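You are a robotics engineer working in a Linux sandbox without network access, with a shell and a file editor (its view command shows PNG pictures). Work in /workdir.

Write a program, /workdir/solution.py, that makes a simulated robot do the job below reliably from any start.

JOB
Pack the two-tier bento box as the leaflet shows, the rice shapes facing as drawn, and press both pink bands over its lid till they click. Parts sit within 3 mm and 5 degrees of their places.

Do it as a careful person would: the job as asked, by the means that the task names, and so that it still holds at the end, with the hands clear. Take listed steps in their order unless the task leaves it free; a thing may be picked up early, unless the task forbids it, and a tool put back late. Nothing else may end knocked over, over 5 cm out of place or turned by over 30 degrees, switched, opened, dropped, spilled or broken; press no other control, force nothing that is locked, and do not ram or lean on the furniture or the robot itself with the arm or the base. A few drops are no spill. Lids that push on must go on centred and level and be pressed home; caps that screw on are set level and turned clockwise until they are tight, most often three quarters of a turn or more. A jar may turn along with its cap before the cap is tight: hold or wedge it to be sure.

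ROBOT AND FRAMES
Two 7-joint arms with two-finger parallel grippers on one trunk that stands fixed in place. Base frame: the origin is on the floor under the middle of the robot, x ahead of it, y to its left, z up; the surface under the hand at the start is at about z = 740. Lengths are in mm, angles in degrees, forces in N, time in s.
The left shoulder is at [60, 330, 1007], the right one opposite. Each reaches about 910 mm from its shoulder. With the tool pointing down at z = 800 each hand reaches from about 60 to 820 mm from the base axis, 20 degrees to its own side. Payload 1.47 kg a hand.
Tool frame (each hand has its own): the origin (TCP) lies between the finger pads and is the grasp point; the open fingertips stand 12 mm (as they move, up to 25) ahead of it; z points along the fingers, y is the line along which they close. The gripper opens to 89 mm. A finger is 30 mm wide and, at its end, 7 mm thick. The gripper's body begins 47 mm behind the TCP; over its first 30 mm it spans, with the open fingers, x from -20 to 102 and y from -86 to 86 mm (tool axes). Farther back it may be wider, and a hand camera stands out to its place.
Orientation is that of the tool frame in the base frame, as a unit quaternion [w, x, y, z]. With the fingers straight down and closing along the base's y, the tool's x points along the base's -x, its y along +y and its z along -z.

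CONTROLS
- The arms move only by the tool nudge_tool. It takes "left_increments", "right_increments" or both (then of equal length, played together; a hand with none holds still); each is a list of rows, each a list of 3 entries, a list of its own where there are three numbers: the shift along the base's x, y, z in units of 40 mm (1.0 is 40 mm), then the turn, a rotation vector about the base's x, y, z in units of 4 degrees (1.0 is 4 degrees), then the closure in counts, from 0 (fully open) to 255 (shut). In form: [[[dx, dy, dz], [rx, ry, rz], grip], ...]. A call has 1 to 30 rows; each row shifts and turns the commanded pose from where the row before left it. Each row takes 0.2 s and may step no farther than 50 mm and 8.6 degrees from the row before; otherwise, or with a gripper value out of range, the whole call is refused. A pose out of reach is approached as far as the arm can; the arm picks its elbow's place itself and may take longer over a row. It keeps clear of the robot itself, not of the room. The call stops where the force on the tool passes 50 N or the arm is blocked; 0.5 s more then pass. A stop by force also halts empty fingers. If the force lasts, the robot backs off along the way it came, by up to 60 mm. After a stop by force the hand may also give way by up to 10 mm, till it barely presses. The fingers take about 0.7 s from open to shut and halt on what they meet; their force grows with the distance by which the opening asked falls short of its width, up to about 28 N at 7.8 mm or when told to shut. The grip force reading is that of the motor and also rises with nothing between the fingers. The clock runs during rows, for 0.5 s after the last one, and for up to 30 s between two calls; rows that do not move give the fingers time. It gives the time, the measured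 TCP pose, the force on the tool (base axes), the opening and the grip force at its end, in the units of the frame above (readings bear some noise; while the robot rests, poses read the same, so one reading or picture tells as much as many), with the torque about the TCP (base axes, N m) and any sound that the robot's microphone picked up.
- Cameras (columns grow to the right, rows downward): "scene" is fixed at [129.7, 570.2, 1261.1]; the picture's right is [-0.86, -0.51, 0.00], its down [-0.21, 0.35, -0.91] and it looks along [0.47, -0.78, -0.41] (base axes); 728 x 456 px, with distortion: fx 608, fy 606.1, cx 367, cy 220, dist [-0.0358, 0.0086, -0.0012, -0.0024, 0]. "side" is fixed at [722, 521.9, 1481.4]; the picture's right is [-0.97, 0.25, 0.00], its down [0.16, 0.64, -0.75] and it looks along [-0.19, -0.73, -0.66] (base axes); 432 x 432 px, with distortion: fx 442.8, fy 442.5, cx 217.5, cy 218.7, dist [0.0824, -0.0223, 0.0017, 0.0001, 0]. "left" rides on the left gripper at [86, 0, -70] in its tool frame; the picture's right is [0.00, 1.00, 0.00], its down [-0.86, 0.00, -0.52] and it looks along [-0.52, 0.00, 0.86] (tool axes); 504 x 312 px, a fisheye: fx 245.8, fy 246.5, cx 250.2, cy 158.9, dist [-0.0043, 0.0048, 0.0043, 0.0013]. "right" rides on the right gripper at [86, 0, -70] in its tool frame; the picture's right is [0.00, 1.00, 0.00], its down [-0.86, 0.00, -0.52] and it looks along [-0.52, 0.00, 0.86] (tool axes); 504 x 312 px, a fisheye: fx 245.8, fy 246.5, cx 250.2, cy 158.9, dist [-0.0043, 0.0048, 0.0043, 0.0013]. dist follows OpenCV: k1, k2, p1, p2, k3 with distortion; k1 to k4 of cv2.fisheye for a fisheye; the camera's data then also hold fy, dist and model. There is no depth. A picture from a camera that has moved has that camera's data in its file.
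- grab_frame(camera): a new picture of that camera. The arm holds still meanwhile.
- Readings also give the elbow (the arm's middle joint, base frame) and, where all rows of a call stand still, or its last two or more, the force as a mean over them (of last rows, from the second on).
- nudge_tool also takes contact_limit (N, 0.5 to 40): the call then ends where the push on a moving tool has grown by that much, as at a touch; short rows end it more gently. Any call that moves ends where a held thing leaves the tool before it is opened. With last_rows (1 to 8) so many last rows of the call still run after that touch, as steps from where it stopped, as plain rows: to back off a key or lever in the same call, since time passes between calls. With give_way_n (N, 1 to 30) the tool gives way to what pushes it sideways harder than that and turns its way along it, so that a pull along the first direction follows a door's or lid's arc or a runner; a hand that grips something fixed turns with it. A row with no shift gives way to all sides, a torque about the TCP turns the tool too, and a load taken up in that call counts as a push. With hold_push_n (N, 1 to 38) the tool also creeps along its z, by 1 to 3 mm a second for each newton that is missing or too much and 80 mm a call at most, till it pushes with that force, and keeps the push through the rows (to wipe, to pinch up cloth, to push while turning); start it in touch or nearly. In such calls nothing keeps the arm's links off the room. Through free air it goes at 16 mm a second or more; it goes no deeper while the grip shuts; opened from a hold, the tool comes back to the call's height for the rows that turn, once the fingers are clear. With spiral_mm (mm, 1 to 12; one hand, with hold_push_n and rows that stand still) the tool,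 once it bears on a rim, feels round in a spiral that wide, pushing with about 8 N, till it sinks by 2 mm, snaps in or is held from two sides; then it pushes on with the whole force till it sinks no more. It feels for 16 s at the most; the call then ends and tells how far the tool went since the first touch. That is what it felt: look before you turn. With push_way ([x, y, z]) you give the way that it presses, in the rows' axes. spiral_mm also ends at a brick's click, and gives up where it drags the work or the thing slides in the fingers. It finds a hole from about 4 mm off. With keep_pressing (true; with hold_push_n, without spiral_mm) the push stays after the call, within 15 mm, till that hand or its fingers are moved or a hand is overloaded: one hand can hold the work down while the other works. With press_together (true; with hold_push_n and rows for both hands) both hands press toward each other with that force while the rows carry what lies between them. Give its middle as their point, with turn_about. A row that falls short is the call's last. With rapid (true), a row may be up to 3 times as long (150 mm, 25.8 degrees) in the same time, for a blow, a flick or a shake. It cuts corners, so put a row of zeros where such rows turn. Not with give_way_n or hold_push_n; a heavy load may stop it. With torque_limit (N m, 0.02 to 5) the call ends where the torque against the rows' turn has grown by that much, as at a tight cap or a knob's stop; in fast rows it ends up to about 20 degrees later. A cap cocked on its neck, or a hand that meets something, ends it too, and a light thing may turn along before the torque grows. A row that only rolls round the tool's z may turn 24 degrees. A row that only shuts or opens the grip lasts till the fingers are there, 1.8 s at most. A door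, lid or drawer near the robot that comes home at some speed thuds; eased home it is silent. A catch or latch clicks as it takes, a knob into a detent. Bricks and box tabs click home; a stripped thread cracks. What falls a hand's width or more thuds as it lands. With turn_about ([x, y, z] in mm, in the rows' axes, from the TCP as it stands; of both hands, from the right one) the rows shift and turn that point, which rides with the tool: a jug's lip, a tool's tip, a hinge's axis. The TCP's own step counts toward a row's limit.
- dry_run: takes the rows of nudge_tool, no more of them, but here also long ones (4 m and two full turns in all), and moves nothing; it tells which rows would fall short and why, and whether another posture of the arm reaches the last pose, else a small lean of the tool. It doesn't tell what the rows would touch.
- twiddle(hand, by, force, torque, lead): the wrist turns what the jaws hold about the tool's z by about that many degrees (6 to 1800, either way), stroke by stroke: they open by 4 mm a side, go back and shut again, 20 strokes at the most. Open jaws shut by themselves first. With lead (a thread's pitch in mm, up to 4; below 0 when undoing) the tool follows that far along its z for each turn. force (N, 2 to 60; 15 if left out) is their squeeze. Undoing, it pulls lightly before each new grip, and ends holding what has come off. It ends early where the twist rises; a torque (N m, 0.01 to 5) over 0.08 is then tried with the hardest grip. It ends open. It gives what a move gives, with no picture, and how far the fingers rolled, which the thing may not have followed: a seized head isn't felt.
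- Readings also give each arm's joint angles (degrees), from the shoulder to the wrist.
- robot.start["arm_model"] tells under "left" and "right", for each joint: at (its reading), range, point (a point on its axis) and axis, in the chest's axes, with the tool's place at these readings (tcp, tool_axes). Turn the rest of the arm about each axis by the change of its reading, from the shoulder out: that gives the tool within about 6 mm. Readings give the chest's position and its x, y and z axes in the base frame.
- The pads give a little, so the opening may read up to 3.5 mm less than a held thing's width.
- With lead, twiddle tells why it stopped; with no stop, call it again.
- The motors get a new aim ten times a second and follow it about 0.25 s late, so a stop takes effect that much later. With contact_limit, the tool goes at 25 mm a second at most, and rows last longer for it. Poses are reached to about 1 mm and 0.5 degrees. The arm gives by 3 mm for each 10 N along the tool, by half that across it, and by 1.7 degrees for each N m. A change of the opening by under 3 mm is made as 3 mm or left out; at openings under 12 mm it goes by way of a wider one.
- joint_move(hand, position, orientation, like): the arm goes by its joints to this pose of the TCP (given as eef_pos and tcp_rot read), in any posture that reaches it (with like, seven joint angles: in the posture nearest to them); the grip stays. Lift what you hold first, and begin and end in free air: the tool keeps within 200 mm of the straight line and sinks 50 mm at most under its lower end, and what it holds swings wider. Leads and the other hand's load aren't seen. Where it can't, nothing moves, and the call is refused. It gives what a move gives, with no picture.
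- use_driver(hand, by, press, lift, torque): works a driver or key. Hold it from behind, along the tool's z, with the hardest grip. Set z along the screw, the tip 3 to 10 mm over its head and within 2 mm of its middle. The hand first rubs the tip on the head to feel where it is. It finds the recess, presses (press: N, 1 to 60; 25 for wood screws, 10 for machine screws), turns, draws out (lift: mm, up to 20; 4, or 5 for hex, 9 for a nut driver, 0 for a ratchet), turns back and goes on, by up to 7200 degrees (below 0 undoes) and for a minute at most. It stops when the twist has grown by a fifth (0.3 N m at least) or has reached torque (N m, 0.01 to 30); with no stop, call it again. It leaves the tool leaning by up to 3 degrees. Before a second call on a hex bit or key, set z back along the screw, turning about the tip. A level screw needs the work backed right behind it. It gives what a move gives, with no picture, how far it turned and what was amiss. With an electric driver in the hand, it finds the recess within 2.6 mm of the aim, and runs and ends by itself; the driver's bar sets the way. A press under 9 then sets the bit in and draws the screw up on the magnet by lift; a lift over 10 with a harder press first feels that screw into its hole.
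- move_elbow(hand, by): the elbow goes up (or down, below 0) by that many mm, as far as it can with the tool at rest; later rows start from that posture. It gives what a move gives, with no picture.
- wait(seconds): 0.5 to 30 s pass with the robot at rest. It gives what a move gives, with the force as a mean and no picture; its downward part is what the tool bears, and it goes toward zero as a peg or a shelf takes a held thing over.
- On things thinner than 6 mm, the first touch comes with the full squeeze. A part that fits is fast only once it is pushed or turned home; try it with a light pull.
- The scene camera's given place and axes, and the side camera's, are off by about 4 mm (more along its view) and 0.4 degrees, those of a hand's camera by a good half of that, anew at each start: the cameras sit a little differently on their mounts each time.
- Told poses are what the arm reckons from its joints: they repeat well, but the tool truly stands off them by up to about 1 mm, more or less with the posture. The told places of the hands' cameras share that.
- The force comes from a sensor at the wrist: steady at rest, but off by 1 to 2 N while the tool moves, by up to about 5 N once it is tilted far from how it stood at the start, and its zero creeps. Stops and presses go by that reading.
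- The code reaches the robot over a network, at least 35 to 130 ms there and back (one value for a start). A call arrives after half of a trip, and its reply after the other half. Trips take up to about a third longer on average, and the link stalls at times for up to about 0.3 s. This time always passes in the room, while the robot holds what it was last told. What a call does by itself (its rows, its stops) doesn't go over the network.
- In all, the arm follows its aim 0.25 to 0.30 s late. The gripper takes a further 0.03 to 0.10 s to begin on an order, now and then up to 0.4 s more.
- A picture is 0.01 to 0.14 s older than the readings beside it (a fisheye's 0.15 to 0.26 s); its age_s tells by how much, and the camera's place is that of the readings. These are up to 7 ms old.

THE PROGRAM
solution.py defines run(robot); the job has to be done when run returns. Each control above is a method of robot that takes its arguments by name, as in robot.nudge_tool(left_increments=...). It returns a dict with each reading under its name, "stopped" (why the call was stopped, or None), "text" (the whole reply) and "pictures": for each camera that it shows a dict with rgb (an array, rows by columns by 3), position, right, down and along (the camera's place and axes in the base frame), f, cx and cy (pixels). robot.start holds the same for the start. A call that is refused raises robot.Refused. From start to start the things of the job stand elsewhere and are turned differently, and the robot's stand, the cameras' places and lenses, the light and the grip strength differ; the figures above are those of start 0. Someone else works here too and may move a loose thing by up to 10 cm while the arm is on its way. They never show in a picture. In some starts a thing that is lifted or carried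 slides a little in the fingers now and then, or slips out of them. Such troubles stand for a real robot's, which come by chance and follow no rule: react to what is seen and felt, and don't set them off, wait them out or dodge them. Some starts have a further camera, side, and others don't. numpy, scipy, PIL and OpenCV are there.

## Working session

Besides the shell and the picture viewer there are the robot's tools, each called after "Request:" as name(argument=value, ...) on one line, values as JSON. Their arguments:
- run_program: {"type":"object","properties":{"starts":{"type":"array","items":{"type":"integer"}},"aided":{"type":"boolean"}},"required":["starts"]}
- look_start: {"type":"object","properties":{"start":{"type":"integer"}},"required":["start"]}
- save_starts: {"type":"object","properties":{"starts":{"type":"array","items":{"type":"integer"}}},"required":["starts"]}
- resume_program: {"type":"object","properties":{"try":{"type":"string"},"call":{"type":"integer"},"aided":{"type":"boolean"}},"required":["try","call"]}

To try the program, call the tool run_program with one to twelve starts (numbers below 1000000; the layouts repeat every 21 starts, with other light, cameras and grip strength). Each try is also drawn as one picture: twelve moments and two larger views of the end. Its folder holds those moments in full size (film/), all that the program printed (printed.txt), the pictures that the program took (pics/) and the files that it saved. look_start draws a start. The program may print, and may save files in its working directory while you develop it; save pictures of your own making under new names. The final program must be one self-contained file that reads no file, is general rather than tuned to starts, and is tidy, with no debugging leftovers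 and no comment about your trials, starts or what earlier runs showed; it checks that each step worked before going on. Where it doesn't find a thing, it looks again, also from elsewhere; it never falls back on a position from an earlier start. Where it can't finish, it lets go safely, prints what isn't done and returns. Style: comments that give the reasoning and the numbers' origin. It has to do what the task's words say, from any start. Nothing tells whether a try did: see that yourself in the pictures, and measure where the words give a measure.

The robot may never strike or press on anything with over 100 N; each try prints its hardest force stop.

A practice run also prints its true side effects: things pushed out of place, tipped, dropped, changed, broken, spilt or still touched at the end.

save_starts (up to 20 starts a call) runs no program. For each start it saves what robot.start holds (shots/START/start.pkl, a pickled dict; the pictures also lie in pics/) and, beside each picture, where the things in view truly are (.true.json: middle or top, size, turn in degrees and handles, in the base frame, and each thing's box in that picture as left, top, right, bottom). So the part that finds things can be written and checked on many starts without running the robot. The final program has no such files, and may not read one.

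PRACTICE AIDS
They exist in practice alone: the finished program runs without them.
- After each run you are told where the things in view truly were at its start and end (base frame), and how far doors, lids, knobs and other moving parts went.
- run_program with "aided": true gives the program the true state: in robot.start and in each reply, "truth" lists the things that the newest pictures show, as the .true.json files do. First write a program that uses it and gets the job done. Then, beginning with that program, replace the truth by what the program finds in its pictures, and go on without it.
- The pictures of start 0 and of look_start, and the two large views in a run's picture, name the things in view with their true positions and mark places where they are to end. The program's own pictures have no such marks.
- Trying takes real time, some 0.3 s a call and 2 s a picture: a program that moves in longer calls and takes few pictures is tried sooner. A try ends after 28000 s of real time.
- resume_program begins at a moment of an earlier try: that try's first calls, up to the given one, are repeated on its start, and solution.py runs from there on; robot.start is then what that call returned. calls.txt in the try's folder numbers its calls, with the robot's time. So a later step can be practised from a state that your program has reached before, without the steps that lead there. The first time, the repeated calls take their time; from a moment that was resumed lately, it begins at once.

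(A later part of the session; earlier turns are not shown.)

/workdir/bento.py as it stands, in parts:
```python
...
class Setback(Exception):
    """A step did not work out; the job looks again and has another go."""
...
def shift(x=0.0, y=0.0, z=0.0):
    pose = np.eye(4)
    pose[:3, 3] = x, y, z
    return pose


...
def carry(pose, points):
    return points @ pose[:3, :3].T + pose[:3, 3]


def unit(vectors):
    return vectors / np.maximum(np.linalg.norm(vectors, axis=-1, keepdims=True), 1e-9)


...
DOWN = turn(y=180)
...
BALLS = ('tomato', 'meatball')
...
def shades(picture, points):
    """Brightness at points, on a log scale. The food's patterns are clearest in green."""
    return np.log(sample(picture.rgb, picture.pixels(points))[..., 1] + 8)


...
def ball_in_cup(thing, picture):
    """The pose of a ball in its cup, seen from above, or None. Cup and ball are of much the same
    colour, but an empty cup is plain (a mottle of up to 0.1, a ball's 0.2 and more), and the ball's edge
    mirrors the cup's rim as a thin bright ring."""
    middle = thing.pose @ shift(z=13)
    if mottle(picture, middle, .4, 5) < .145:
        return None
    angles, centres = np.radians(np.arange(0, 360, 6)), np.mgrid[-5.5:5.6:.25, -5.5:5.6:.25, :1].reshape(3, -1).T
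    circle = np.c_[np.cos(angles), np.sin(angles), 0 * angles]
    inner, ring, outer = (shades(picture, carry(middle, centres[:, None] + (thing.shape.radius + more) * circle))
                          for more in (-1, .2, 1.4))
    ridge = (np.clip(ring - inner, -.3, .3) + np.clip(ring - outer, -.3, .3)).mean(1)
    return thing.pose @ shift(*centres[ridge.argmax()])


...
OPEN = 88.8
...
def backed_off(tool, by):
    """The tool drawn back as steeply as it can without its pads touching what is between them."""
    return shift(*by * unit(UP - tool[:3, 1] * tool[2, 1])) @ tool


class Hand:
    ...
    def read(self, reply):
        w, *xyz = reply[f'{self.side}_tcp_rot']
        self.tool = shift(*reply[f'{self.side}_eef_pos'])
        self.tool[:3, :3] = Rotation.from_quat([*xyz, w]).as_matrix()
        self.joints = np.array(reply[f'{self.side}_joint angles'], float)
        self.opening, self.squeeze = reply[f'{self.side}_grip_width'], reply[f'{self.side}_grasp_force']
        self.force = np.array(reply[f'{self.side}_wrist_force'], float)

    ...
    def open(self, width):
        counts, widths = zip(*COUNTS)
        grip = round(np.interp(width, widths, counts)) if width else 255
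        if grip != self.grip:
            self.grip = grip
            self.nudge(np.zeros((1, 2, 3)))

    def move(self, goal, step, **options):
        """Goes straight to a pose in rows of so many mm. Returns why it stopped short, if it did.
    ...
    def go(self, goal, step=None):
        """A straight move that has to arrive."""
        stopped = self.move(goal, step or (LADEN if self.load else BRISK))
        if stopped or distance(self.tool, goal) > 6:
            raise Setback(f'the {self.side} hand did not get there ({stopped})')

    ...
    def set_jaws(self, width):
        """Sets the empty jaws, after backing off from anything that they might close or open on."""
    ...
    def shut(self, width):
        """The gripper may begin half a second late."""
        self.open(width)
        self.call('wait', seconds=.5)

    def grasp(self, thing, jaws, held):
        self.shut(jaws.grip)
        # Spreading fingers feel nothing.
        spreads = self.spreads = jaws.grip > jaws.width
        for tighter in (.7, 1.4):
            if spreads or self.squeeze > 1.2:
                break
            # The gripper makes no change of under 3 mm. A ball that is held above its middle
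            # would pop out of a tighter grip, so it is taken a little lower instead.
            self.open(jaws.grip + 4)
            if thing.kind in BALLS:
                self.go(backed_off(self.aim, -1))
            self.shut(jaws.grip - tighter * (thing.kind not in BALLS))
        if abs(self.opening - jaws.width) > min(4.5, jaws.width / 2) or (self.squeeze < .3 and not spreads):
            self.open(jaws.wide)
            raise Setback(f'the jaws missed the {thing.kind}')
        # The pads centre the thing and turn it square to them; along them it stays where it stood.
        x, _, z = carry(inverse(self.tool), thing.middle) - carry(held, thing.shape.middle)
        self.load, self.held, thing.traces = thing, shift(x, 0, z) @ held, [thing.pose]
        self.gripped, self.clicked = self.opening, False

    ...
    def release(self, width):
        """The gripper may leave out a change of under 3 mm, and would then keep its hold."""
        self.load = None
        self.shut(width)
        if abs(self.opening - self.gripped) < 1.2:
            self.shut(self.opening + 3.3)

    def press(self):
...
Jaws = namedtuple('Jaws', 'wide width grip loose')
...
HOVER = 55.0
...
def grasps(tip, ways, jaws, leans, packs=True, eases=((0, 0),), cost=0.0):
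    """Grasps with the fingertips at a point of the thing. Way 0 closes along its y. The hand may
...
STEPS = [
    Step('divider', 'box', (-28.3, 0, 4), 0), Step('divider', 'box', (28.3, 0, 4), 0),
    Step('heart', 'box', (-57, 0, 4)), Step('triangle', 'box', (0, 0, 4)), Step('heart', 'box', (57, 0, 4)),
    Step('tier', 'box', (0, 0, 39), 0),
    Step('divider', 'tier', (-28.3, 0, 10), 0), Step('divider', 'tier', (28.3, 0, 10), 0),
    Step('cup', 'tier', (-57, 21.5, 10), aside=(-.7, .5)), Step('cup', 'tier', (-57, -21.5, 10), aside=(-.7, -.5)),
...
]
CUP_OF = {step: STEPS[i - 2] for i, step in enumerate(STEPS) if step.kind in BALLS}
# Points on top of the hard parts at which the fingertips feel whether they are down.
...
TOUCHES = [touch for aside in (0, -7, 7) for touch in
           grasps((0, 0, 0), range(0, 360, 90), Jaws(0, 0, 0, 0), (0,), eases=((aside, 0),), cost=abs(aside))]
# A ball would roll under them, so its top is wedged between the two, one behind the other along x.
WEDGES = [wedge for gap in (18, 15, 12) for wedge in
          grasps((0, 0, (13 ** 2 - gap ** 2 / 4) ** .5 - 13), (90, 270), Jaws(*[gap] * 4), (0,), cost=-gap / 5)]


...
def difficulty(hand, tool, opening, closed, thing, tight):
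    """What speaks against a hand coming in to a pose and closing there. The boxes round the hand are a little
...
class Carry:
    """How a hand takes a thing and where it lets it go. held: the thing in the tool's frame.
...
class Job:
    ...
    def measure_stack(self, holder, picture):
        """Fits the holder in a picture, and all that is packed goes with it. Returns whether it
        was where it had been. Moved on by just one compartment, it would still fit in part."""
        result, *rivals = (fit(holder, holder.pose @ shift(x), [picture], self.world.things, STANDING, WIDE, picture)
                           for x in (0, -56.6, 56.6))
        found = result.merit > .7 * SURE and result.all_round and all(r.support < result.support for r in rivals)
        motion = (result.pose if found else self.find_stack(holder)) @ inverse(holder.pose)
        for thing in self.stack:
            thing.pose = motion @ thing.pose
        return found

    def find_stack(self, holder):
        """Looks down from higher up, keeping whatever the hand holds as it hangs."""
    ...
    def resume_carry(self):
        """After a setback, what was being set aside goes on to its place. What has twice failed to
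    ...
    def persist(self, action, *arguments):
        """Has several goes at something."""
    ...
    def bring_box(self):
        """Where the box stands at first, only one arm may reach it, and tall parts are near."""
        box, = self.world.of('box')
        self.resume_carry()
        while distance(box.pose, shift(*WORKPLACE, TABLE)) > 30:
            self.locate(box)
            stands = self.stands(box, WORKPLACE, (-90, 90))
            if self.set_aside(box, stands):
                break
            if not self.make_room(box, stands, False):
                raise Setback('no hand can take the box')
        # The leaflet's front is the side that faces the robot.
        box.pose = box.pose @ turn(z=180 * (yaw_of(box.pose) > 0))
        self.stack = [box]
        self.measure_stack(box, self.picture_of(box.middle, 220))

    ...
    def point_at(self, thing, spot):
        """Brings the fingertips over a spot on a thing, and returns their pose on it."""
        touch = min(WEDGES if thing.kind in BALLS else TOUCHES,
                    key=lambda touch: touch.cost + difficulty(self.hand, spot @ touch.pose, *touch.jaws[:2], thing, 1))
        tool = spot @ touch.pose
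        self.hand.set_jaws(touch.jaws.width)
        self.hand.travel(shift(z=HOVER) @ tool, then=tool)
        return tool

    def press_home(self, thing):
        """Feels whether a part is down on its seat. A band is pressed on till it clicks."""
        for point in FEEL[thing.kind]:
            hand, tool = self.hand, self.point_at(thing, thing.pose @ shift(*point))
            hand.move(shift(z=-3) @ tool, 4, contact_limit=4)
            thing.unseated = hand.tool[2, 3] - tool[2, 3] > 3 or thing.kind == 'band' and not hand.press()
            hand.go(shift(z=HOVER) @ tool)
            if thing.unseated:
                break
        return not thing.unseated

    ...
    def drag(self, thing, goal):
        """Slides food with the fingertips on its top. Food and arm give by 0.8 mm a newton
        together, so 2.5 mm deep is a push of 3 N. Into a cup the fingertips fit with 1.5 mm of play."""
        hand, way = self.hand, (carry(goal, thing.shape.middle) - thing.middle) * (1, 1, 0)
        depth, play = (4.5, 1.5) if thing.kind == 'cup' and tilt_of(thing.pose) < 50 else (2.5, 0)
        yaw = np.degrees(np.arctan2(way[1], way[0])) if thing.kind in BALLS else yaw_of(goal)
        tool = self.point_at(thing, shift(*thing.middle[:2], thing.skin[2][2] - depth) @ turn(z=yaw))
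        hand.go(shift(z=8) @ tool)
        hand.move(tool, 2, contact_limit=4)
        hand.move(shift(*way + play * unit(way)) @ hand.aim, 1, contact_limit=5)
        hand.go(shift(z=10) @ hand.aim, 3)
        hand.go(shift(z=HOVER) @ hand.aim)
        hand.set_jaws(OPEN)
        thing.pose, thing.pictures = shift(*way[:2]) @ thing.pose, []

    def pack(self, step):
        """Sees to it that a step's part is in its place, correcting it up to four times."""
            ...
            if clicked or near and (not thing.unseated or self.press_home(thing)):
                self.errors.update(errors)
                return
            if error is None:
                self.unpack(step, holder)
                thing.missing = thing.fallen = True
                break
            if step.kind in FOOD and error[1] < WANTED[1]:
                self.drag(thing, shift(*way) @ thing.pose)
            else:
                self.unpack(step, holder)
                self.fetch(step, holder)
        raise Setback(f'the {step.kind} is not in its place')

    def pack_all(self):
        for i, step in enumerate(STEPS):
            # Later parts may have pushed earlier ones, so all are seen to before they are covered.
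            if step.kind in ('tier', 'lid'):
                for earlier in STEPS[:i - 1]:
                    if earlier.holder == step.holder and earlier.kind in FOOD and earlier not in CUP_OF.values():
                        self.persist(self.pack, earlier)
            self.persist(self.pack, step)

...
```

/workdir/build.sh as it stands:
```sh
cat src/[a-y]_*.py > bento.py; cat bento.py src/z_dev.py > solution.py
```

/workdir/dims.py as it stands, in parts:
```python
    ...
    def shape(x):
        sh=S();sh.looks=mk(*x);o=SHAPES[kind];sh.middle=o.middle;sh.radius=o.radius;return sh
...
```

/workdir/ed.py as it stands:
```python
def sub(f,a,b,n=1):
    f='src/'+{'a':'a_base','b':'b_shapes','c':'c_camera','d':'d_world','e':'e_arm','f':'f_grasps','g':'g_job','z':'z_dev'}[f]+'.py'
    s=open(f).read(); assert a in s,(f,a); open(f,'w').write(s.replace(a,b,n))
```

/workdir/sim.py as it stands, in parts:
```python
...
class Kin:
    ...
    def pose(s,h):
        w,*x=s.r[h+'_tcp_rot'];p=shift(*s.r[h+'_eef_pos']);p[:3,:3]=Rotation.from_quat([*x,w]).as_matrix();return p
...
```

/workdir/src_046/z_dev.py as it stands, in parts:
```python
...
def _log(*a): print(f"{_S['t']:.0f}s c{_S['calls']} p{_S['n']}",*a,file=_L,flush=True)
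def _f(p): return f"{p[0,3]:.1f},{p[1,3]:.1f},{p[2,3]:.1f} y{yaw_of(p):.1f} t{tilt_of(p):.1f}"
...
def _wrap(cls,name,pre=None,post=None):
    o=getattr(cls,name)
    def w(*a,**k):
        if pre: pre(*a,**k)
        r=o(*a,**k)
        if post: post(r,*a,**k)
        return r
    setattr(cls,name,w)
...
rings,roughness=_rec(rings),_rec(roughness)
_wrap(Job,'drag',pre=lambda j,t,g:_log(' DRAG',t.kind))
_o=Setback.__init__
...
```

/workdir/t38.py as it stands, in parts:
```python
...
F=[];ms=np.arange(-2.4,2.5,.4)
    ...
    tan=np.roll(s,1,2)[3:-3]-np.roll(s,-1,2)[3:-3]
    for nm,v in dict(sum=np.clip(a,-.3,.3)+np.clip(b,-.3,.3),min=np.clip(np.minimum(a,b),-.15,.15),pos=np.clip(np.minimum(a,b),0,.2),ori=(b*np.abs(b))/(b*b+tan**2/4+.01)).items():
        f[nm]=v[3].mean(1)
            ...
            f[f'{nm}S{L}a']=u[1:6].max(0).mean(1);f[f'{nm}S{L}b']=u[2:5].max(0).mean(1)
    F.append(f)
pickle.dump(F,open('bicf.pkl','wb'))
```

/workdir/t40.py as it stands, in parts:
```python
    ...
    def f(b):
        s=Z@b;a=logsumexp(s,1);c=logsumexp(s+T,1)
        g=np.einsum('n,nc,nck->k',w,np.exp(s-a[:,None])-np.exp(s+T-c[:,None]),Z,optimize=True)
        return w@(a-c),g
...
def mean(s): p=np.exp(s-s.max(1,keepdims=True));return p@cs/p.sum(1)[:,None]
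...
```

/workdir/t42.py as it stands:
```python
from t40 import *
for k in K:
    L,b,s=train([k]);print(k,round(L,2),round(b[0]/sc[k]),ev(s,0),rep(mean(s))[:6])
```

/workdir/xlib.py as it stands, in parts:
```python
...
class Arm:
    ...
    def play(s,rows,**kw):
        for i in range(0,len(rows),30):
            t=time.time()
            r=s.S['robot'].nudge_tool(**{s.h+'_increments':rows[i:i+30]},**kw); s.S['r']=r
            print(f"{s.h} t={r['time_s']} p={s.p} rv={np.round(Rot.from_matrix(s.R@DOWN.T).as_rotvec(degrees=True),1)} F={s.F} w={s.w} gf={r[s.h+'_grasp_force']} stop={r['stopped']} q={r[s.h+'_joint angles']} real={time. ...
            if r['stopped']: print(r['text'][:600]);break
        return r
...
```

```bash
cd /workdir && python - <<'E'
s=open('t38.py').read()
i=s.index("    for nm,v in");j=s.index("    F.append(f)")
s=s[:i]+"""    for cl in(.15,.3,.6):
        v=np.clip(a,-cl,cl)+np.clip(b,-cl,cl)
        for L in(9,13,19):
            u=ndimage.uniform_filter1d(v,L,axis=2,mode='wrap')
            f[f'c{cl}S{L}a']=u[1:6].max(0).mean(1);f[f'c{cl}S{L}c']=u.max(0).mean(1);f[f'c{cl}S{L}d']=u[:6].max(0).mean(1)
"""+s[j:]
open('t38.py','w').write(s)
E
OMP_NUM_THREADS=1 python t38.py;OMP_NUM_THREADS=1 python t42.py | sort -k2 -n | head -12
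```

```text
c0.3S19a 1.11 83 [1.15, 0.05, 3.29, 0.93, 0.0, 1.85, [0.18, 0.01]] [1.14, 0.05, 3.13, 0.92, 0.02, 2.11]
c0.3S13a 1.12 98 [1.15, 0.05, 3.29, 0.94, 0.0, 1.85, [0.14, 0.03]] [1.13, 0.04, 3.1, 0.92, 0.02, 2.09]
c0.3S19d 1.12 80 [1.17, 0.06, 3.29, 0.93, 0.01, 2.01, [0.19, 0.01]] [1.14, 0.05, 3.16, 0.93, 0.02, 2.11]
c0.15S13a 1.13 265 [1.18, 0.06, 3.3, 0.93, 0.02, 2.07, [0.12, 0.03]] [1.14, 0.05, 3.05, 0.91, 0.02, 2.07]
c0.15S19a 1.13 155 [1.13, 0.07, 3.29, 0.91, 0.0, 1.85, [0.15, 0.02]] [1.17, 0.06, 4.01, 0.92, 0.02, 2.09]
c0.3S13d 1.13 101 [1.16, 0.05, 3.29, 0.94, 0.01, 2.01, [0.14, 0.03]] [1.13, 0.04, 3.03, 0.92, 0.02, 2.09]
c0.3S19c 1.13 72 [1.2, 0.07, 3.81, 0.94, 0.01, 2.26, [0.18, 0.02]] [1.15, 0.05, 3.13, 0.93, 0.02, 2.15]
c0.3S9a 1.13 183 [1.16, 0.06, 3.29, 0.97, 0.02, 2.01, [0.12, 0.05]] [1.13, 0.04, 3.19, 0.91, 0.02, 2.06]
c0.6S13a 1.13 79 [1.19, 0.04, 7.29, 0.95, 0.03, 2.4, [0.23, -0.04]] [1.17, 0.05, 5.97, 0.94, 0.03, 2.18]
c0.6S13c 1.13 67 [1.21, 0.07, 4.92, 0.95, 0.03, 2.4, [0.22, -0.01]] [1.14, 0.06, 3.81, 0.94, 0.03, 2.17]
c0.6S13d 1.13 74 [1.24, 0.05, 7.06, 0.95, 0.03, 2.4, [0.24, -0.03]] [1.17, 0.05, 5.6, 0.94, 0.03, 2.18]
c0.6S19a 1.13 69 [1.18, 0.06, 5.4, 0.96, 0.03, 2.4, [0.25, -0.02]] [1.16, 0.05, 5.45, 0.94, 0.03, 2.19]
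```

```bash
cd /workdir && cp -r src src_053 && cat > p33.py <<'E'
from ed import sub
sub('c','''    colour, but an empty cup is plain (a mottle of up to 0.1, a ball's 0.2 and more), and the ball's edge
    mirrors the cup's rim as a thin bright ring."""''','''    colour, but an empty cup is plain (a mottle of up to 0.1, a ball's 0.2 and more), and the ball's edge
    mirrors the cup's rim as a thin bright ring. The meatball is lumpy, so each fifth of that ring
    may lie up to 0.8 mm farther in or out."""''')
sub('c','''    inner, ring, outer = (shades(picture, carry(middle, centres[:, None] + (thing.shape.radius + more) * circle))
                          for more in (-1, .2, 1.4))
    ridge = (np.clip(ring - inner, -.3, .3) + np.clip(ring - outer, -.3, .3)).mean(1)
    return thing.pose @ shift(*centres[ridge.argmax()])
''','''    circles = np.array([shades(picture, carry(middle, centres[:, None] + radius * circle))
                        for radius in thing.shape.radius + np.linspace(-2, 2, 11)])
    ridge = sum(np.clip(circles[3:-3] - beside, -.3, .3) for beside in (circles[:-6], circles[6:]))
    arcs = ndimage.uniform_filter1d(ridge, len(angles) // 5, mode='wrap')
    return thing.pose @ shift(*centres[arcs.max(0).mean(1).argmax()])
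''')
sub('e','''            if spreads or self.squeeze > 1.2:
                break
            # The gripper makes no change of under 3 mm. A ball that is held above its middle
            # would pop out of a tighter grip, so it is taken a little lower instead.
            self.open(jaws.grip + 4)
            if thing.kind in BALLS:
                self.go(backed_off(self.aim, -1))
''','''            # A ball that is held above its middle would pop out of a tighter grip, so it is taken a
            # little lower instead. One that rests on its side is taller, and is taken higher up: with
            # the jaws over 26 mm wide to let it go, the fingers would jam in the tier and lift it.
            too_low = thing.kind in BALLS and jaws.loose < 26 < self.opening + 2.6
            if spreads or self.squeeze > 1.2 and not too_low:
                break
            # The gripper makes no change of under 3 mm.
            self.open(self.opening + 4)
            if thing.kind in BALLS:
                self.go(backed_off(self.aim, 1.3 if too_low else -1))
''')
sub('e','''        self.shut(width)
        if abs(self.opening - self.gripped) < 1.2:
            self.shut(self.opening + 3.3)
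''','''        for wider in width, self.gripped + 2.3, self.gripped + 3.3:
            self.shut(wider)
            if abs(self.opening - self.gripped) > 1.2:
                break
''')
sub('f','''WEDGES = [wedge for gap in (18, 15, 12) for wedge in
          grasps((0, 0, (13 ** 2 - gap ** 2 / 4) ** .5 - 13), (90, 270), Jaws(*[gap] * 4), (0,), cost=-gap / 5)]
''','''WEDGES = [wedge for gap in (18, 15) for wedge in
          grasps((0, 0, (13 ** 2 - gap ** 2 / 4) ** .5 - 13), (90, 270), Jaws(*[gap] * 4), (0,), cost=-gap)]
''')
sub('f','''CUP_OF = {''','''TIER, = (step for step in STEPS if step.kind == 'tier')
CUP_OF = {''')
sub('g','''            thing.pose = motion @ thing.pose
        return found
''','''            thing.pose = motion @ thing.pose
        holder.unseated |= not found
        return found
''')
sub('g','''        """Brings the fingertips over a spot on a thing, and returns their pose on it."""
        touch = min(WEDGES if thing.kind in BALLS else TOUCHES,
                    key=lambda touch: touch.cost + difficulty(self.hand, spot @ touch.pose, *touch.jaws[:2], thing, 1))
        tool = spot @ touch.pose
        self.hand.set_jaws(touch.jaws.width)
''','''        """Brings the fingertips over a spot on a thing, and returns their pose on it."""
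        touches = TOUCHES + WEDGES * (thing.kind in BALLS)
        costs = [touch.cost + difficulty(self.hand, spot @ touch.pose, *touch.jaws[:2], thing, 1) for touch in touches]
        if min(costs) == np.inf:
            raise Setback(f'the fingertips have no room on the {thing.kind}')
        touch = touches[np.argmin(costs)]
        tool = spot @ touch.pose
        self.hand.set_jaws(touch.jaws.width)
''')
sub('g','''A band is pressed on till it clicks."""''','''A band is pressed on till it clicks. A corner of
        the tier that is too high has its foot on the box's rim, and is slid off that with about 5 N."""''')
sub('g','''            hand.go(shift(z=HOVER) @ tool)
            if thing.unseated:
''','''            if thing.unseated and thing.kind == 'tier':
                hand.move(shift(z=-1.5) @ hand.aim, 1)
                hand.move(shift(*thing.pose[:2, :2] @ np.sign(point[:2]) * -10) @ hand.aim, 1, contact_limit=10)
            hand.go(shift(z=HOVER) @ hand.aim)
            if thing.unseated:
''')
sub('g','''Into a cup the fingertips fit with 1.5 mm of play."""''','''Into a cup the fingertips fit with 1.5 mm of play.
        A ball that they have no room to wedge is rolled, and goes half as far as they do."""''')
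sub('g','''        hand.move(shift(*way + play * unit(way)) @ hand.aim, 1, contact_limit=5)
''','''        rolls = thing.kind in BALLS and hand.opening < 10
        hand.move(shift(*way + (way if rolls else play * unit(way))) @ hand.aim, 1, contact_limit=5)
''')
sub('g','''            self.resume_carry()
            if step not in self.done and not self.hand.load:
''','''            self.resume_carry()
            if step.holder == 'tier' and step.kind != 'lid' and holder.unseated and not self.hand.load:
                self.pack(TIER)
            if step not in self.done and not self.hand.load:
''')
sub('g','''                self.drag(thing, shift(*way) @ thing.pose)
            else:
''','''                self.drag(thing, shift(*way) @ thing.pose)
            elif not thing.filled_slots:
''')
sub('g','''            # Later parts may have pushed earlier ones, so all are seen to before they are covered.
            if step.kind in ('tier', 'lid'):
''','''            # The fingers may have pushed earlier parts or lifted the tier, so all are seen to before
            # they are covered.
            if step.kind == 'lid':
                self.done[TIER].unseated = True
            if step.kind in ('tier', 'lid'):
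''')
sub('z','''_wrap(Job,'drag',''','''_wrap(Job,'point_at',post=lambda r,j,t,s:_log('  point',t.kind,j.hand.opening,_f(r@DOWN)))
_wrap(Job,'drag',''')
E
python p33.py && sh build.sh && grep -E "p100 |p78 |p79 " runs/053_start55/log.txt | head -3 | cut -c1-60; grep "p100 " runs/053_start55/log.txt | head -1 | cut -c1-60
cat > b3.py <<'E'
def body(j):
    j.plan=Carry(j.hand,j.done[STEPS[10]],Jaws(OPEN,0,0,0))
    j.persist(j.pack,STEPS[10])
    j.done[TIER].unseated=True
    j.persist(j.pack,STEPS[10])
E
python mkres.py 053_65 79 11 b3.py
```

```text
674s c487 p78   hover 525.2,158.1,747.9 y118.4 t0.0 m0.65 e0
676s c489 p78   grip 4.1 25.9 [-0.2 -0.1  0.4]
691s c499 p79   stack  339.6,-38.7,779.0 y-89.9 t0.0 m0.04 e
991s c688 p100   stack  339.6,-39.0,779.0 y-90.0 t0.0 m0.20 
```

Request:
resume_program(try="053_start65", call=587, aided=true)

```text
start 65: the program ran to its end; ended at 1496 s after 393 calls; force stops 0; side effects: none; picture: runs/054_start65/film.png
truly, at the start (base frame, mm): bento box middle [669.0, -218.0, 763.0], turned -88.0 degrees; upper bento tier middle [766.0, 21.0, 766.0], turned 104.0 degrees; bento lid middle [800.0, -225.0, 760.0], turned -92.0 degrees; green divider middle [621.0, 39.0, 764.0], turned -84.0 degrees; green divider middle [625.0, -1.0, 764.0], turned -84.0 degrees; green divider middle [629.0, -41.0, 764.0], turned -84.0 degrees; green divider middle [633.0, -81.0, 764.0], turned -84.0 degrees; heart onigiri middle [538.0, -438.0, 762.0], turned 136.0 degrees; heart onigiri middle [574.0, -527.0, 762.0], turned 35.0 degrees; triangle onigiri middle [826.0, -516.0, 762.0], turned 81.0 degrees; orange food cup middle [547.0, -114.0, 750.0], turned -12.0 degrees; omelette roll middle [609.0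, -421.0, 762.0], turned -57.0 degrees; orange food cup middle [654.0, -525.0, 759.0], turned -17.0 degrees; omelette roll middle [690.0, -423.0, 762.0], turned -5.0 degrees; cherry tomato middle [405.0, -381.0, 752.0], turned 85.0 degrees; meatball middle [837.0, -343.0, 753.0], turned -27.0 degrees
truly, at the end (base frame, mm): bento box middle [459.0, -278.0, 762.0], turned -131.0 degrees; upper bento tier middle [462.0, -275.0, 808.0], turned 48.0 degrees; bento lid middle [800.0, -225.0, 760.0], turned -92.0 degrees; green divider middle [480.0, -255.0, 810.0], turned -132.0 degrees; green divider middle [478.0, -257.0, 760.0], turned 49.0 degrees; green divider middle [440.0, -299.0, 760.0], turned 49.0 degrees; green divider middle [442.0, -297.0, 808.0], turned 48.0 degrees; heart onigiri middle [497.0, -235.0, 757.0], turned -131.0 degrees; heart onigiri middle [421.0, -322.0, 757.0], turned -131.0 degrees; triangle onigiri middle [461.0, -274.0, 757.0], turned -12.0 degrees; orange food cup middle [515.0, -254.0, 804.0], turned 157.0 degrees; omelette roll middle [609.0, -421.0, 762.0], turned -57.0 degrees; orange food cup middle [483.0, -223.0, 804.0], turned -166.0 degrees; omelette roll middle [690.0, -423.0, 762.0], turned -5.0 degrees; cherry tomato middle [405.0, -381.0, 752.0], turned 85.0 degrees; meatball middle [515.0, -256.0, 811.0], turned 37.0 degrees
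CRASH tips have no room on the {thing.kind}')
<run_path>.Setback: the fingertips have no room on the tier

end 1496s calls 393 pics 49 real 850
```

```bash
cd /workdir && sed -E 's/ err.*//' runs/054_start65/log.txt | cut -c1-170 | head -50; tail -12 runs/054_start65/log.txt | cut -c1-150
```

```text
848s c1 p0 == meatball (-56.7, 21.5, 11.5)
850s c4 p1   stack  339.6,-37.0,779.0 y-90.4 t0.0 m0.22 e0.39 w0.38 | true [340.0, -35.0, 808.0] y90.0 t2
856s c8 p2   stack  341.4,-37.5,779.0 y-90.3 t0.0 m0.16 e0.38 w0.26 | true [340.0, -35.0, 808.0] y90.0 t2
860s c11 p3   stack  341.6,-37.1,779.0 y-90.6 t0.0 m0.19 e0.35 w0.34 | true [340.0, -35.0, 808.0] y90.0 t2
860s c11 p3   RESULT meatball [2.5 0. ] 2.3,1.0,0.0 y-0.0 t0.0 mo0.19 true [4.4 1.9] y-13.0 t72 z792.0
860s c11 p3   stack  339.6,-37.0,779.0 y-90.4 t0.0 m0.21 e0.39 w0.36 | true [340.0, -35.0, 808.0] y90.0 t2
860s c11 p3   RESULT cup [1.4 0. ] 1.2,0.6,0.0 y0.0 t0.0 m0.27 e0.38 w0.26 true [2.8 1.1] y-251.0 t2 z793.0
860s c11 p3  DRAG meatball
862s c13 p3   point meatball 18.4 362.5,17.3,834.9 y24.6 t0.0
864s c15 p3    .. nudge_tool stopped in row 3 (right hand): touch  [([362.6, 17.2, 843.2], [-0.1, -0.6, 1.8])]
872s c22 p4   stack  340.6,-36.5,779.0 y-90.4 t0.0 m0.30 e0.45 w0.35 | true [340.0, -35.0, 808.0] y90.0 t2
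872s c22 p4   RESULT meatball [0.7 0. ] 0.5,0.4,0.0 y-0.0 t0.0 mo0.20 true [2.5 1.1] y-11.0 t73 z792.0
872s c22 p4   stack  340.6,-36.5,779.0 y-90.4 t0.0 m0.30 e0.45 w0.35 | true [340.0, -35.0, 808.0] y90.0 t2
872s c22 p4   RESULT cup [1. 0.] -0.5,-0.9,0.0 y0.0 t0.0 m0.36 e0.68 w0.57 true [0.8 0.1] y-251.0 t2 z793.0
872s c22 p4 == meatball (-56.7, 21.5, 11.5)
872s c22 p4 == tier (0, 0, 39)
875s c25 p5   stack  339.0,-35.8,779.0 y-90.1 t0.0 m0.13 e0.33 w0.33 | true [340.0, -35.0, 808.0] y90.0 t2
875s c25 p5   RESULT tier [0. 0.] 0.0,0.0,0.0 y0.0 t0.0 m0.13 e0.33 w0.33 true [-4.  1.] y180.0 t2 z779.0
878s c27 p5   point tier 0.0 293.0,36.3,854.3 y-0.1 t0.0
881s c28 p5    .. nudge_tool stopped in row 15 (right hand): touch  [([292.8, 36.2, 860.2], [-0.5, -0.1, 0.9])]
887s c31 p5  FEEL tier False | true [340.0, -35.0, 808.0] y90.0 t2
890s c34 p6   stack  342.7,-40.6,779.0 y-91.6 t0.0 m0.13 e0.33 w0.31 | true [344.0, -39.0, 808.0] y88.0 t2
890s c34 p6   RESULT tier [0. 0.] 0.0,0.0,0.0 y-0.0 t0.0 m0.13 e0.33 w0.31 true [-4.   0.9] y179.0 t2 z779.0
891s c35 p6   point tier 0.0 298.8,32.6,854.3 y-1.6 t0.0
895s c36 p6    .. nudge_tool stopped in row 15 (right hand): touch  [([299.0, 32.7, 860.1], [-0.4, 0.2, 0.5])]
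900s c39 p6  FEEL tier False | true [344.0, -39.0, 808.0] y88.0 t2
903s c42 p7   stack  348.4,-46.9,779.0 y-92.4 t0.0 m0.14 e0.36 w0.35 | true [350.0, -46.0, 808.0] y88.0 t2
903s c42 p7   RESULT tier [0. 0.] 0.0,0.0,0.0 y0.0 t0.0 m0.14 e0.36 w0.35 true [-3.   0.9] y180.0 t2 z779.0
905s c43 p7   point tier 0.0 305.4,27.0,854.3 y-2.4 t0.0
908s c44 p7    .. nudge_tool stopped in row 14 (right hand): touch  [([305.6, 27.3, 860.1], [-0.5, 0.1, 0.9])]
914s c47 p7  FEEL tier False | true [350.0, -46.0, 808.0] y88.0 t2
916s c50 p8   stack  353.4,-52.5,779.0 y-93.1 t0.0 m0.14 e0.35 w0.34 | true [355.0, -52.0, 808.0] y87.0 t2
916s c50 p8   RESULT tier [0. 0.] -0.0,0.0,0.0 y0.0 t0.0 m0.14 e0.35 w0.34 true [-3.   0.8] y179.0 t2 z779.0
918s c51 p8   point tier 0.0 311.4,21.8,854.3 y-3.1 t0.0
921s c52 p8    .. nudge_tool stopped in row 15 (right hand): touch  [([311.4, 21.9, 860.4], [-0.3, 0.0, 0.4])]
927s c55 p8  FEEL tier False | true [355.0, -52.0, 808.0] y87.0 t2
929s c58 p9   stack  357.6,-57.7,779.0 y-94.0 t0.0 m0.13 e0.33 w0.32 | true [359.0, -57.0, 808.0] y86.0 t2
929s c58 p9   RESULT tier [0. 0.] -0.0,0.0,-0.0 y0.0 t0.0 m0.13 e0.33 w0.32 true [-3.1  0.8] y179.0 t2 z779.0
931s c59 p9   point tier 0.0 316.7,17.3,854.3 y-4.0 t0.0
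934s c60 p9    .. nudge_tool stopped in row 15 (right hand): touch  [([316.4, 17.5, 860.2], [-0.2, -0.4, 0.9])]
940s c63 p9  FEEL tier False | true [359.0, -57.0, 808.0] y86.0 t2
940s c63 p9  SETBACK the tier is not in its place m0.13 e0.33 w0.32
942s c65 p9 == meatball (-56.7, 21.5, 11.5)
942s c65 p9 == tier (0, 0, 39)
945s c68 p10   stack  362.4,-62.9,779.0 y-95.1 t0.0 m0.12 e0.34 w0.33 | true [364.0, -62.0, 808.0] y85.0 t2
945s c68 p10   RESULT tier [0. 0.] -0.0,0.0,0.0 y0.0 t0.0 m0.12 e0.34 w0.33 true [-3.1  0.7] y179.0 t2 z779.0
946s c69 p10   point tier 0.0 322.9,12.9,854.3 y-5.1 t0.0
950s c70 p10    .. nudge_tool stopped in row 14 (right hand): touch  [([323.0, 12.6, 860.0], [-0.2, 0.0, 0.9])]
955s c73 p10  FEEL tier False | true [364.0, -62.0, 808.0] y85.0 t2
958s c76 p11   stack  366.5,-67.6,779.0 y-96.1 t0.0 m0.13 e0.36 w0.35 | true [368.0, -66.0, 808.0] y84.0 t2
                                                  ~~~~~~~~~~~~~~~^^^^^^^
  File "solution.py", line 2314, in w
    r=o(*a,**k)
  File "solution.py", line 2143, in press_home
    hand, tool = self.hand, self.point_at(thing, thing.pose @ shift(*point))
                            ~~~~~~~~~~~~~^^^^^^^^^^^^^^^^^^^^^^^^^^^^^^^^^^^
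  File "solution.py", line 2314, in w
    r=o(*a,**k)
  File "solution.py", line 2132, in point_at
    raise Setback(f'the fingertips have no room on the {thing.kind}')
<run_path>.Setback: the fingertips have no room on the tier
```

```bash
cd /workdir && grep -n "filled_slots" src/*.py; sed -n 1,215p src/d_world.py
```

```text
src/b_shapes.py:135:        self.filled_slots = []
src/c_camera.py:231:    for slot in thing.filled_slots:
src/g_job.py:473:            self.world.of(step.holder)[0].filled_slots.append(step.place)
src/g_job.py:482:            holder.filled_slots.remove(step.place)
src/g_job.py:588:            elif not thing.filled_slots:


# ------------------------------------------------------------------------------ finding things

CELL = 2.0
# In this order, so that what is large and plain is known before what could be mistaken for it.
KIT = (['tray'], ['box', 'tier'], ['lid'], ['band'] * 2, ['divider'] * 4, ['roll'] * 2, ['pot'], ['heart'] * 2,
       ['triangle', 'fish cake'], ['cup'] * 2, ['tomato'], ['meatball'])
# Kinds of much the same colour.
ALIKE = (['box', 'tier', 'lid', 'tomato'], ['band', 'heart'], ['triangle', 'fish cake'], ['roll', 'rack'],
         ['cup', 'meatball'])


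def cells(x_range, y_range):
    return np.stack(np.meshgrid(np.arange(*x_range, CELL), np.arange(*y_range, CELL), indexing='ij'), -1)


def section(grid, heights, pictures, image_of, known=()):
    """The mean of what the pictures show at a layer of points, and its weight. Inside a part all
    pictures agree on its colour. Pixels that show known things are left out."""
    points = np.dstack([grid, np.broadcast_to(heights, grid.shape[:2])]).astype(np.float32)
    total = weight = np.zeros(grid.shape[:2])
    for picture in pictures:
        mask = picture.clear.copy()
        for thing in known:
            floor = thing.kind in ('box', 'tier', 'tray')
            for piece in thing.shape.solids[floor:5]:
                picture.paint(mask, carry(thing.pose, piece), 0, 2)
        pixels = picture.pixels(points)
        steep = sample(mask, pixels) * unit(points - picture.eye)[..., 2] ** 2
        total, weight = total + steep * sample(image_of(picture), pixels), weight + steep
    return total / (weight + 1e-6), ramp(weight, 0, 1)


def stencils(shape, pose):
    """A turned shape's section from above, and a ring round it."""
    size = int(np.hypot(shape.radius, shape.height / 2) / CELL) + 8
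    inside = np.zeros((2 * size + 1, 2 * size + 1), np.uint8)
    for colour, piece in shape.looks:
        if colour == shape.looks[0][0] and (piece[:, 2].max() >= shape.section or tilt_of(pose) > 50):
            corners = (carry(pose, piece - shape.middle)[:, 1::-1] / CELL + size) * 16
            cv2.fillConvexPoly(inside, cv2.convexHull(np.round(corners).astype(np.int32)), 1, shift=4)
    away = ndimage.distance_transform_edt(1 - inside) * CELL
    return inside.astype(np.float32), ((away > 4) & (away < 13)).astype(np.float32)


def spots(shape, grid, share, weight, count, side=None):
    """The best places and turns in a section for a shape that stands, or lies on a side:
    (contrast, x, y, yaw)."""
    yaws = np.arange(0, (shape.repeat or 1) if side is None else 360, min(30, 400 / shape.radius))
    both, contrasts = np.dstack([share * weight, weight]).astype(np.float32), []
    for yaw in yaws:
        inside, ring = (cv2.filter2D(both, -1, s / s.sum(), borderType=cv2.BORDER_CONSTANT)
                        for s in stencils(shape, turn(z=yaw) if side is None else turn(z=yaw) @ side))
        contrasts.append(inside[..., 0] / (.7 * inside[..., 1] + .3) - ring[..., 0] / (ring[..., 1] + .05))
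    contrast = np.max(contrasts, 0)
    i, j = np.nonzero((contrast >= ndimage.maximum_filter(contrast, 11)) & (contrast > .04))
    return [(contrast[i[k], j[k]], *grid[i[k], j[k]], yaws[np.argmax([c[i[k], j[k]] for c in contrasts])])
            for k in np.argsort(-contrast[i, j])[:count]]


def step_in(profile, width):
    """The index at which a profile rises most."""
    return np.argmax(np.convolve(np.pad(profile, width, 'edge'), np.repeat([1, -1], width), 'valid'))


def warmth(picture):
    """Wood is much redder than it is blue, wall and paper are not."""
    return ramp(np.log((picture.rgb[..., 0] + 8) / (picture.rgb[..., 2] + 8)), .05, .35).astype(np.float32)


def credit(result):
    """A thing is taken to lean or to lie only if that fits clearly better."""
    return (result.merit * result.outlined) ** .5 * np.interp(tilt_of(result.pose), (0, 18, 50), (1, .95, .9))


def sides(thing):
    """The sides that a thing may lie on. Food may have tumbled before the job began."""
    if not thing.fallen:
        return list(thing.shape.sides) * (thing.kind in FOOD)
    return list(thing.shape.sides) + [OVER] * (thing.kind in ('cup', 'pot'))


def nearest(pictures, point, count):
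    pictures = [picture for picture in pictures if picture.shows(point)]
    return sorted(pictures, key=lambda picture: np.linalg.norm(picture.eye - point))[:count]


class World:
    def __init__(self):
        self.reset()

    def reset(self):
        # Until the table has been surveyed, the hands keep well over it and well off the wall.
        self.wall, self.floor, self.left = -460.0, TABLE + 140, -np.inf
        self.things, self.sill = [Thing('leaflets', shift(850, -600, TABLE))], Thing('sill', shift(y=self.wall))

    def of(self, *kinds):
        return [thing for thing in self.things if thing.kind in kinds]

    @contextmanager
    def without(self, things):
        everything, self.things = self.things, [thing for thing in self.things if thing not in things]
        try:
            yield
        finally:
            self.things = everything

    def area(self):
        """Where things are searched for. Once the kit is known, that is wherever a part may roll."""
        return ((225, 990), (self.wall, self.left)) if self.floor == TABLE else ((270, 990), (self.wall, 330))

    def mark_left(self):
        """Wherever parts of the kit stand, the hands have to go."""
        self.left = max([self.left] + [thing.skin[2][1] + 12 for thing in self.things[1:]])

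    def between(self, point):
        """The things that might hide a point, without the one that it lies in."""
        return [thing for thing in self.things if 20 < np.linalg.norm(thing.middle - point) < 200]

    def ground(self, xy, without=None):
        """The height of what a thing would stand on there."""
        xy = np.asarray(xy, float)[..., :2]
        height = np.full(xy.shape[:-1], TABLE)
        for thing in self.of('tray', 'rack', 'box', 'tier'):
            if thing is not without:
                floor = thing.shape.bounds[0, 1]
                inside = (np.abs((xy - thing.pose[:2, 3]) @ thing.pose[:2, :2]) < floor[:2]).all(-1)
                height = np.where(inside, np.maximum(height, thing.pose[2, 3] + floor[2]), height)
        return height

    def perch(self, thing, points):
        """By how much a thing's points have to be raised to lie on top of all that is under them."""
        low, high = points[:, :2].min(0) - 3, points[:, :2].max(0) + 3
        tops = np.full(((high - low) // 3 + 1).astype(int), TABLE)
        for other in self.things:
            under, first, last = other.skin
            if other is not thing and (first[:2] < high).all() and (last[:2] > low).all():
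                under = under[((under[:, :2] > low) & (under[:, :2] < high)).all(1)]
                np.maximum.at(tops, tuple(((under[:, :2] - low) // 3).astype(int).T), under[:, 2])
        return (tops[tuple(((points[:, :2] - low) // 3).astype(int).T)] - points[:, 2]).max()

    def leaflet_gap(self, x, y, z):
        front, right = self.things[0].pose[:2, 3]
        return np.maximum(.866 * (front - x) + .5 * (z - TABLE), np.maximum(right - y, z - 1005))

    def room_gap(self, points):
        """How far points stay from the table, the wall and its window sill, the leaflets' plane
        and the robot's trunk."""
        x, y, z = np.moveaxis(points, -1, 0)
        _, low, high = self.sill.skin
        sill = np.linalg.norm(points - np.clip(points, low, high), axis=-1)
        sill, leaflets = np.where(sill > 0, sill, -10), self.leaflet_gap(x, y, z)
        trunk = np.hypot(np.maximum(x - 20, 0), np.maximum(np.abs(y) - 150, 0)) - 90
        # The nearest of the other people's things have a low foot, and their handle in its middle.
        foreign = np.maximum(self.left + 14 * (z > TABLE + 30) - y, z - TABLE - 115)
        return np.minimum.reduce([z - self.floor, y - self.wall, sill, leaflets, foreign,
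                                  np.where(z < 1150, trunk, np.inf)])

    def gap(self, pose, boxes, ignore, limit):
        """How far boxes at a pose stay from the room and the things, up to a limit."""
        corners = carry(pose, box_corners(boxes))
        gap = min(limit, self.room_gap(corners).min())
        low, high = corners.min(1) - limit, corners.max(1) + limit
        for thing in self.things + [self.sill]:
            points, first, last = thing.skin
            near = ((low < last) & (high > first)).all(1)
            if thing not in ignore and near.any():
                points = points[((points > low[near].min(0)) & (points < high[near].max(0))).all(1)]
                points = carry(inverse(pose), points)[:, None]
                outside = np.maximum(boxes[near, 0] - points, points - boxes[near, 1])
                gaps = np.linalg.norm(np.maximum(outside, 0), axis=2) + np.minimum(outside.max(2), 0)
                gap = gaps.min(initial=gap)
        return gap

    def find_wall(self, pictures):
        """The wall on the right stands 17 mm behind the edge of the wood."""
        grid = cells((330, 800), (-720, -380))
        wood, weight = section(grid, TABLE, pictures, warmth)
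        wood = (wood * weight).sum(0) / (weight.sum(0) + 1)
        self.wall = grid[0, step_in(np.maximum.accumulate(wood), 6), 1] - CELL / 2 - 17
        self.sill.pose = shift(y=self.wall)

    def find_leaflets(self, pictures):
        grid = cells((800, 980), (self.wall + 37, self.wall + 577))
        paper, _ = section(grid, TABLE + 3, pictures, lambda picture: np.log(picture.rgb[..., 2] + 8))
        front = step_in(np.median(paper[:, 100:], 1), 3)
        # Its end is the first rise that lasts for 60 mm: pale food is shorter, and farther on
        # the tier may hide a piece of it.
        foot = ndimage.grey_opening(np.median(paper[front:front + 5], 0), 30)
        right = step_in(np.maximum.accumulate(foot), 6)
        self.things[0].pose = shift(*grid[front, right] - CELL, TABLE)

    def find_left(self, pictures):
        """Left of the kit stand other people's things, gaily coloured and up to 110 mm high."""
        grid = cells((450, 830), (self.left, self.left + 200))
        gay, weight = section(grid, TABLE + 8, pictures, lambda picture: np.maximum.reduce(
            [picture.share(colour) for colour in ('green', 'yellow', 'pink', 'blue')]), self.things)
        self.left = grid[0, (ndimage.uniform_filter(gay * weight, 5) > .5).any(0).argmax(), 1]

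    def add_rack(self, pictures):
        """The dividers stand in a row in a rack, 8 mm over the table."""
        dividers = self.of('divider')
        middle = np.mean([divider.pose[:2, 3] for divider in dividers], 0)
        self.things.append(Thing('rack', shift(*middle, TABLE) @ turn(z=yaw_of(dividers[0].pose))))
        for divider in dividers:
            divider.pose = self.explain(divider, pictures, *divider.pose[:2, 3], yaw_of(divider.pose)).pose

    def clear_places(self, thing, near, rotation):
        """Three places on the table with room round them for a thing: (x, y, cost)."""
        grid = np.mgrid[300:741:20, self.wall + 140:self.left - 90:20].reshape(2, -1).T
        others = cKDTree(np.vstack([other.skin[0][::5, :2] for other in self.things if other is not thing]))
        outline = carry(rotation, thing.shape.skin[::len(thing.shape.skin) // 60])[:, :2]
        room = others.query(grid[:, None] + outline, distance_upper_bound=100)[0].min(1)
        # Fingers need 65 mm round a part; a band is so tall that it would meet the knuckles too.
```

```bash
cd /workdir && sed -n 222,334p src/d_world.py; sed -n 226,238p src/c_camera.py
```

```text
            cost[np.linalg.norm(grid - places[-1][:2], axis=1) < 70] = np.inf
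        return places

    def set_down(self, thing, pose):
        """The pose raised or lowered until the thing rests on the ground; by the tray's edge
        that may be either of two heights. What has fallen may also rest on other things."""
        low = carry(pose, thing.shape.corners)[:, 2].min()
        around = carry(pose, thing.shape.middle)[:2] + [(0, 0), (12, 0), (-12, 0), (0, 12), (0, -12)]
        rises = list(np.unique(self.ground(around, thing)) - low)
        # Astride the box, a band hangs 8 mm over the table.
        if thing.fallen and thing.kind == 'band':
            rises.append(TABLE + 8 - low)
        if thing.fallen and (perch := self.perch(thing, carry(pose, thing.shape.skin))) not in rises:
            rises.append(perch)
        return [shift(z=rise) @ pose for rise in rises]

    def at_rest(self, thing, pose):
        """The pose into which a thing sinks when it is let go: onto the side that is lowest."""
        shape = thing.shape
        ways = itertools.product([np.eye(4), *shape.sides, OVER], shape.symmetries)
        side, symmetry = min(ways, key=lambda way: round(tilt_of(pose @ way[1] @ way[0].T)))
        level = turn(z=yaw_of(pose @ symmetry @ side.T)) @ side
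        return self.set_down(thing, shift(*carry(pose, shape.middle)) @ level @ shift(*-shape.middle))[0]

    def refine(self, thing, start, pictures, anchor=None, reaches=NARROW):
        """Fits a thing from a start. A divider may lean by 18 degrees in the rack's wide slots.
        Food may lean from the table onto the tray's edge, so it is tried with a free tilt too; a
        small tilt is put down to the fit."""
        if thing.kind == 'divider' and tilt_of(start) < 50:
            top = shift(*carry(start, 25 * UP)) @ turn(z=yaw_of(start))
            return max((fit(thing, pose, pictures, self.things, STANDING, reaches, anchor) for lean in (0, -18, 18)
                        for pose in self.set_down(thing, top @ turn(y=lean) @ shift(z=-25))), key=credit)
        if thing.kind not in FOOD or thing.kind in BALLS or tilt_of(start) > 50:
            return fit(thing, start, pictures, self.things, STANDING, reaches, anchor)
        free = fit(thing, start, pictures, self.things, FREE, reaches, anchor)
        upright = shift(*carry(free.pose, thing.shape.middle)) @ turn(z=yaw_of(free.pose))
        standing = max((fit(thing, pose, pictures, self.things, STANDING, reaches[1:], anchor)
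                        for pose in self.set_down(thing, upright @ shift(*-thing.shape.middle))),
                       key=lambda result: result.merit)
        around, lowest = carry(free.pose, thing.shape.corners * 1.6), carry(free.pose, thing.shape.corners)[:, 2].min()
        propped = np.ptp(self.ground(around)) > 0 and abs(lowest - TABLE) < 4.5
        return free if propped and 8 < tilt_of(free.pose) < 45 and free.merit > 1.05 * standing.merit else standing

    def explain(self, thing, pictures, x, y, yaw):
        """The best fit for a thing at a spot: standing, lying or, if it fell among others, askew."""
        shape = thing.shape
        standing = [turn(z=yaw + more) for more in range(0, shape.repeat * (thing.kind in FOOD) or 1, 40)]
        lying = [turn(z=yaw + more) @ side for more in range(0, 360, 30) for side in sides(thing)]
        pictures = nearest(pictures, np.array([x, y, TABLE + shape.section]), 8)

        def best(turns, count):
            rough = [fit(thing, start, pictures[:3], self.things, ROUGH, (9, 6, 3, 2)) for t in turns
                     for start in self.set_down(thing, shift(x, y) @ t @ shift(*-shape.middle))]
            return sorted(rough, key=lambda result: -result.merit)[:count]

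        roughs = best(standing, 3) + best(lying, 1 + 2 * thing.fallen)
        starts = [start for rough in roughs for start in self.set_down(thing, rough.pose)]
        # The pot's bright cap leads the fit, and its dull body may be on either side of that or on top.
        if thing.kind == 'pot':
            for start in [start for start in starts if tilt_of(start) > 50]:
                starts.append(self.at_rest(thing, start @ about(23 * UP, OVER)))
                starts += self.set_down(thing, shift(*carry(start, 23 * UP)) @ OVER) * thing.fallen
        level = max((self.refine(thing, start, pictures) for start in starts), key=credit)
        if not thing.fallen or self.gap(shift(z=12) @ level.pose, shape.bounds, (thing,), 10) >= 10:
            return level
        askew = max((fit(thing, rough.pose, pictures, self.things, FREE, (12, 9, 9, 6, 4, 2.5, 2, 2))
                     for rough in roughs), key=lambda result: result.merit)
        return askew if askew.merit > 1.2 * level.merit else level

    def sightings(self, kind, pictures, area, count, fallen=False):
        """What looks like a thing of a kind in an area (x and y ranges) and is not known yet,
        the likeliest first. The leaflet's drawings of the parts seem to lie behind it."""
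        shape, grid, places, found = SHAPES[kind], cells(*area), [], []
        floors = [self.ground(grid) if kind in FOOD or fallen and kind == 'divider' else TABLE]
        known = self.things
        if fallen:
            # It may lie on a rim or on the lid, or in front of things that are of another colour.
            floors += [TABLE + 45, TABLE + 90]
            known = [thing for thing in known if any({kind, thing.kind} <= set(alike) for alike in ALIKE + ([kind],))]
        # Food that lies looks much like food that stands; a divider or a band does not.
        for side, floor in itertools.product([None] + list(shape.sides[:fallen and kind not in FOOD]), floors):
            heights = floor + (shape.section if side is None else np.ptp(carry(side, shape.corners)[:, 2]))
            share, weight = section(grid, heights, pictures, lambda p: p.share(shape.looks[0][0]), known)
            share *= self.leaflet_gap(*grid.transpose(2, 0, 1), heights) > 0
            places += spots(shape, grid, share, weight, count, side)
        places = sorted(places, reverse=True)[:count]
        for contrast, x, y, yaw in places:
            if contrast > .45 * places[0][0]:
                thing = Thing(kind, shift(x, y, TABLE))
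                thing.fallen = fallen
                best = self.explain(thing, pictures, x, y, yaw)
                # Other people's things on the left include some that look much like food.
                thing.pose, thing.score = best.pose, best.merit * (.4 if kind in FOOD and y > self.left else 1)
                taken = any(np.linalg.norm(other.middle - thing.middle) < 16 and other.kind not in ('tray', 'rack')
                            and .75 < other.shape.radius / shape.radius < 1.33 for other in self.things)
                if thing.score > .04 and self.leaflet_gap(*thing.middle) > 0 and not taken:
                    found.append(thing)
        return sorted(found, key=lambda thing: -thing.score)

    def search(self, kinds, pictures):
        """Kinds that share a colour are searched for together: the best sharing out of the spots wins."""
        options = {kind: [None] + self.sightings(kind, pictures, self.area(), len(kinds) + 3) for kind in set(kinds)}
        choices = ([thing for thing in choice if thing] for choice in itertools.product(*map(options.get, kinds)))
        return max((choice for choice in choices
                    if all(np.linalg.norm(a.middle - b.middle) > 22 for a, b in itertools.combinations(choice, 2))),
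                   key=lambda choice: sum(thing.score for thing in choice))

    def search_again(self, thing, pictures, place, within):
        """The likeliest poses, round a place, of a thing that is no longer where it was."""
        area = [(max(low, min(at, high) - within), min(high, max(at, low) + within))
                for (low, high), at in zip(self.area(), place)]
        with self.without([thing]):
            return [sighting.pose for sighting in self.sightings(thing.kind, pictures, area, 4, thing.fallen)[:2]]
EDGE_CHANGES = {'red': (-1, .5, .5), 'rim': (-.5, -1, 0), 'light': (.5, -1.2, 0)}


def visible_outline(thing, pose, picture, others):
    """For each colour the points of a thing's outline that a picture shows, with normals."""
    for slot in thing.filled_slots:
        yield from visible_outline(Thing('divider top', None), pose @ shift(*slot), picture, others)
    others = [other for other in others if other is not thing]
    pieces = [(colour, carry(pose, piece)) for colour, piece in thing.shape.looks]
    step = np.clip(thing.shape.radius / 12, 2, 8)
    outlines = [picture.outline(piece, step) for _, piece in pieces]
    depths = [np.linalg.norm(piece.mean(0) - picture.eye) for _, piece in pieces]
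    for i, ((colour, _), (points, normals)) in enumerate(zip(pieces, outlines)):
```

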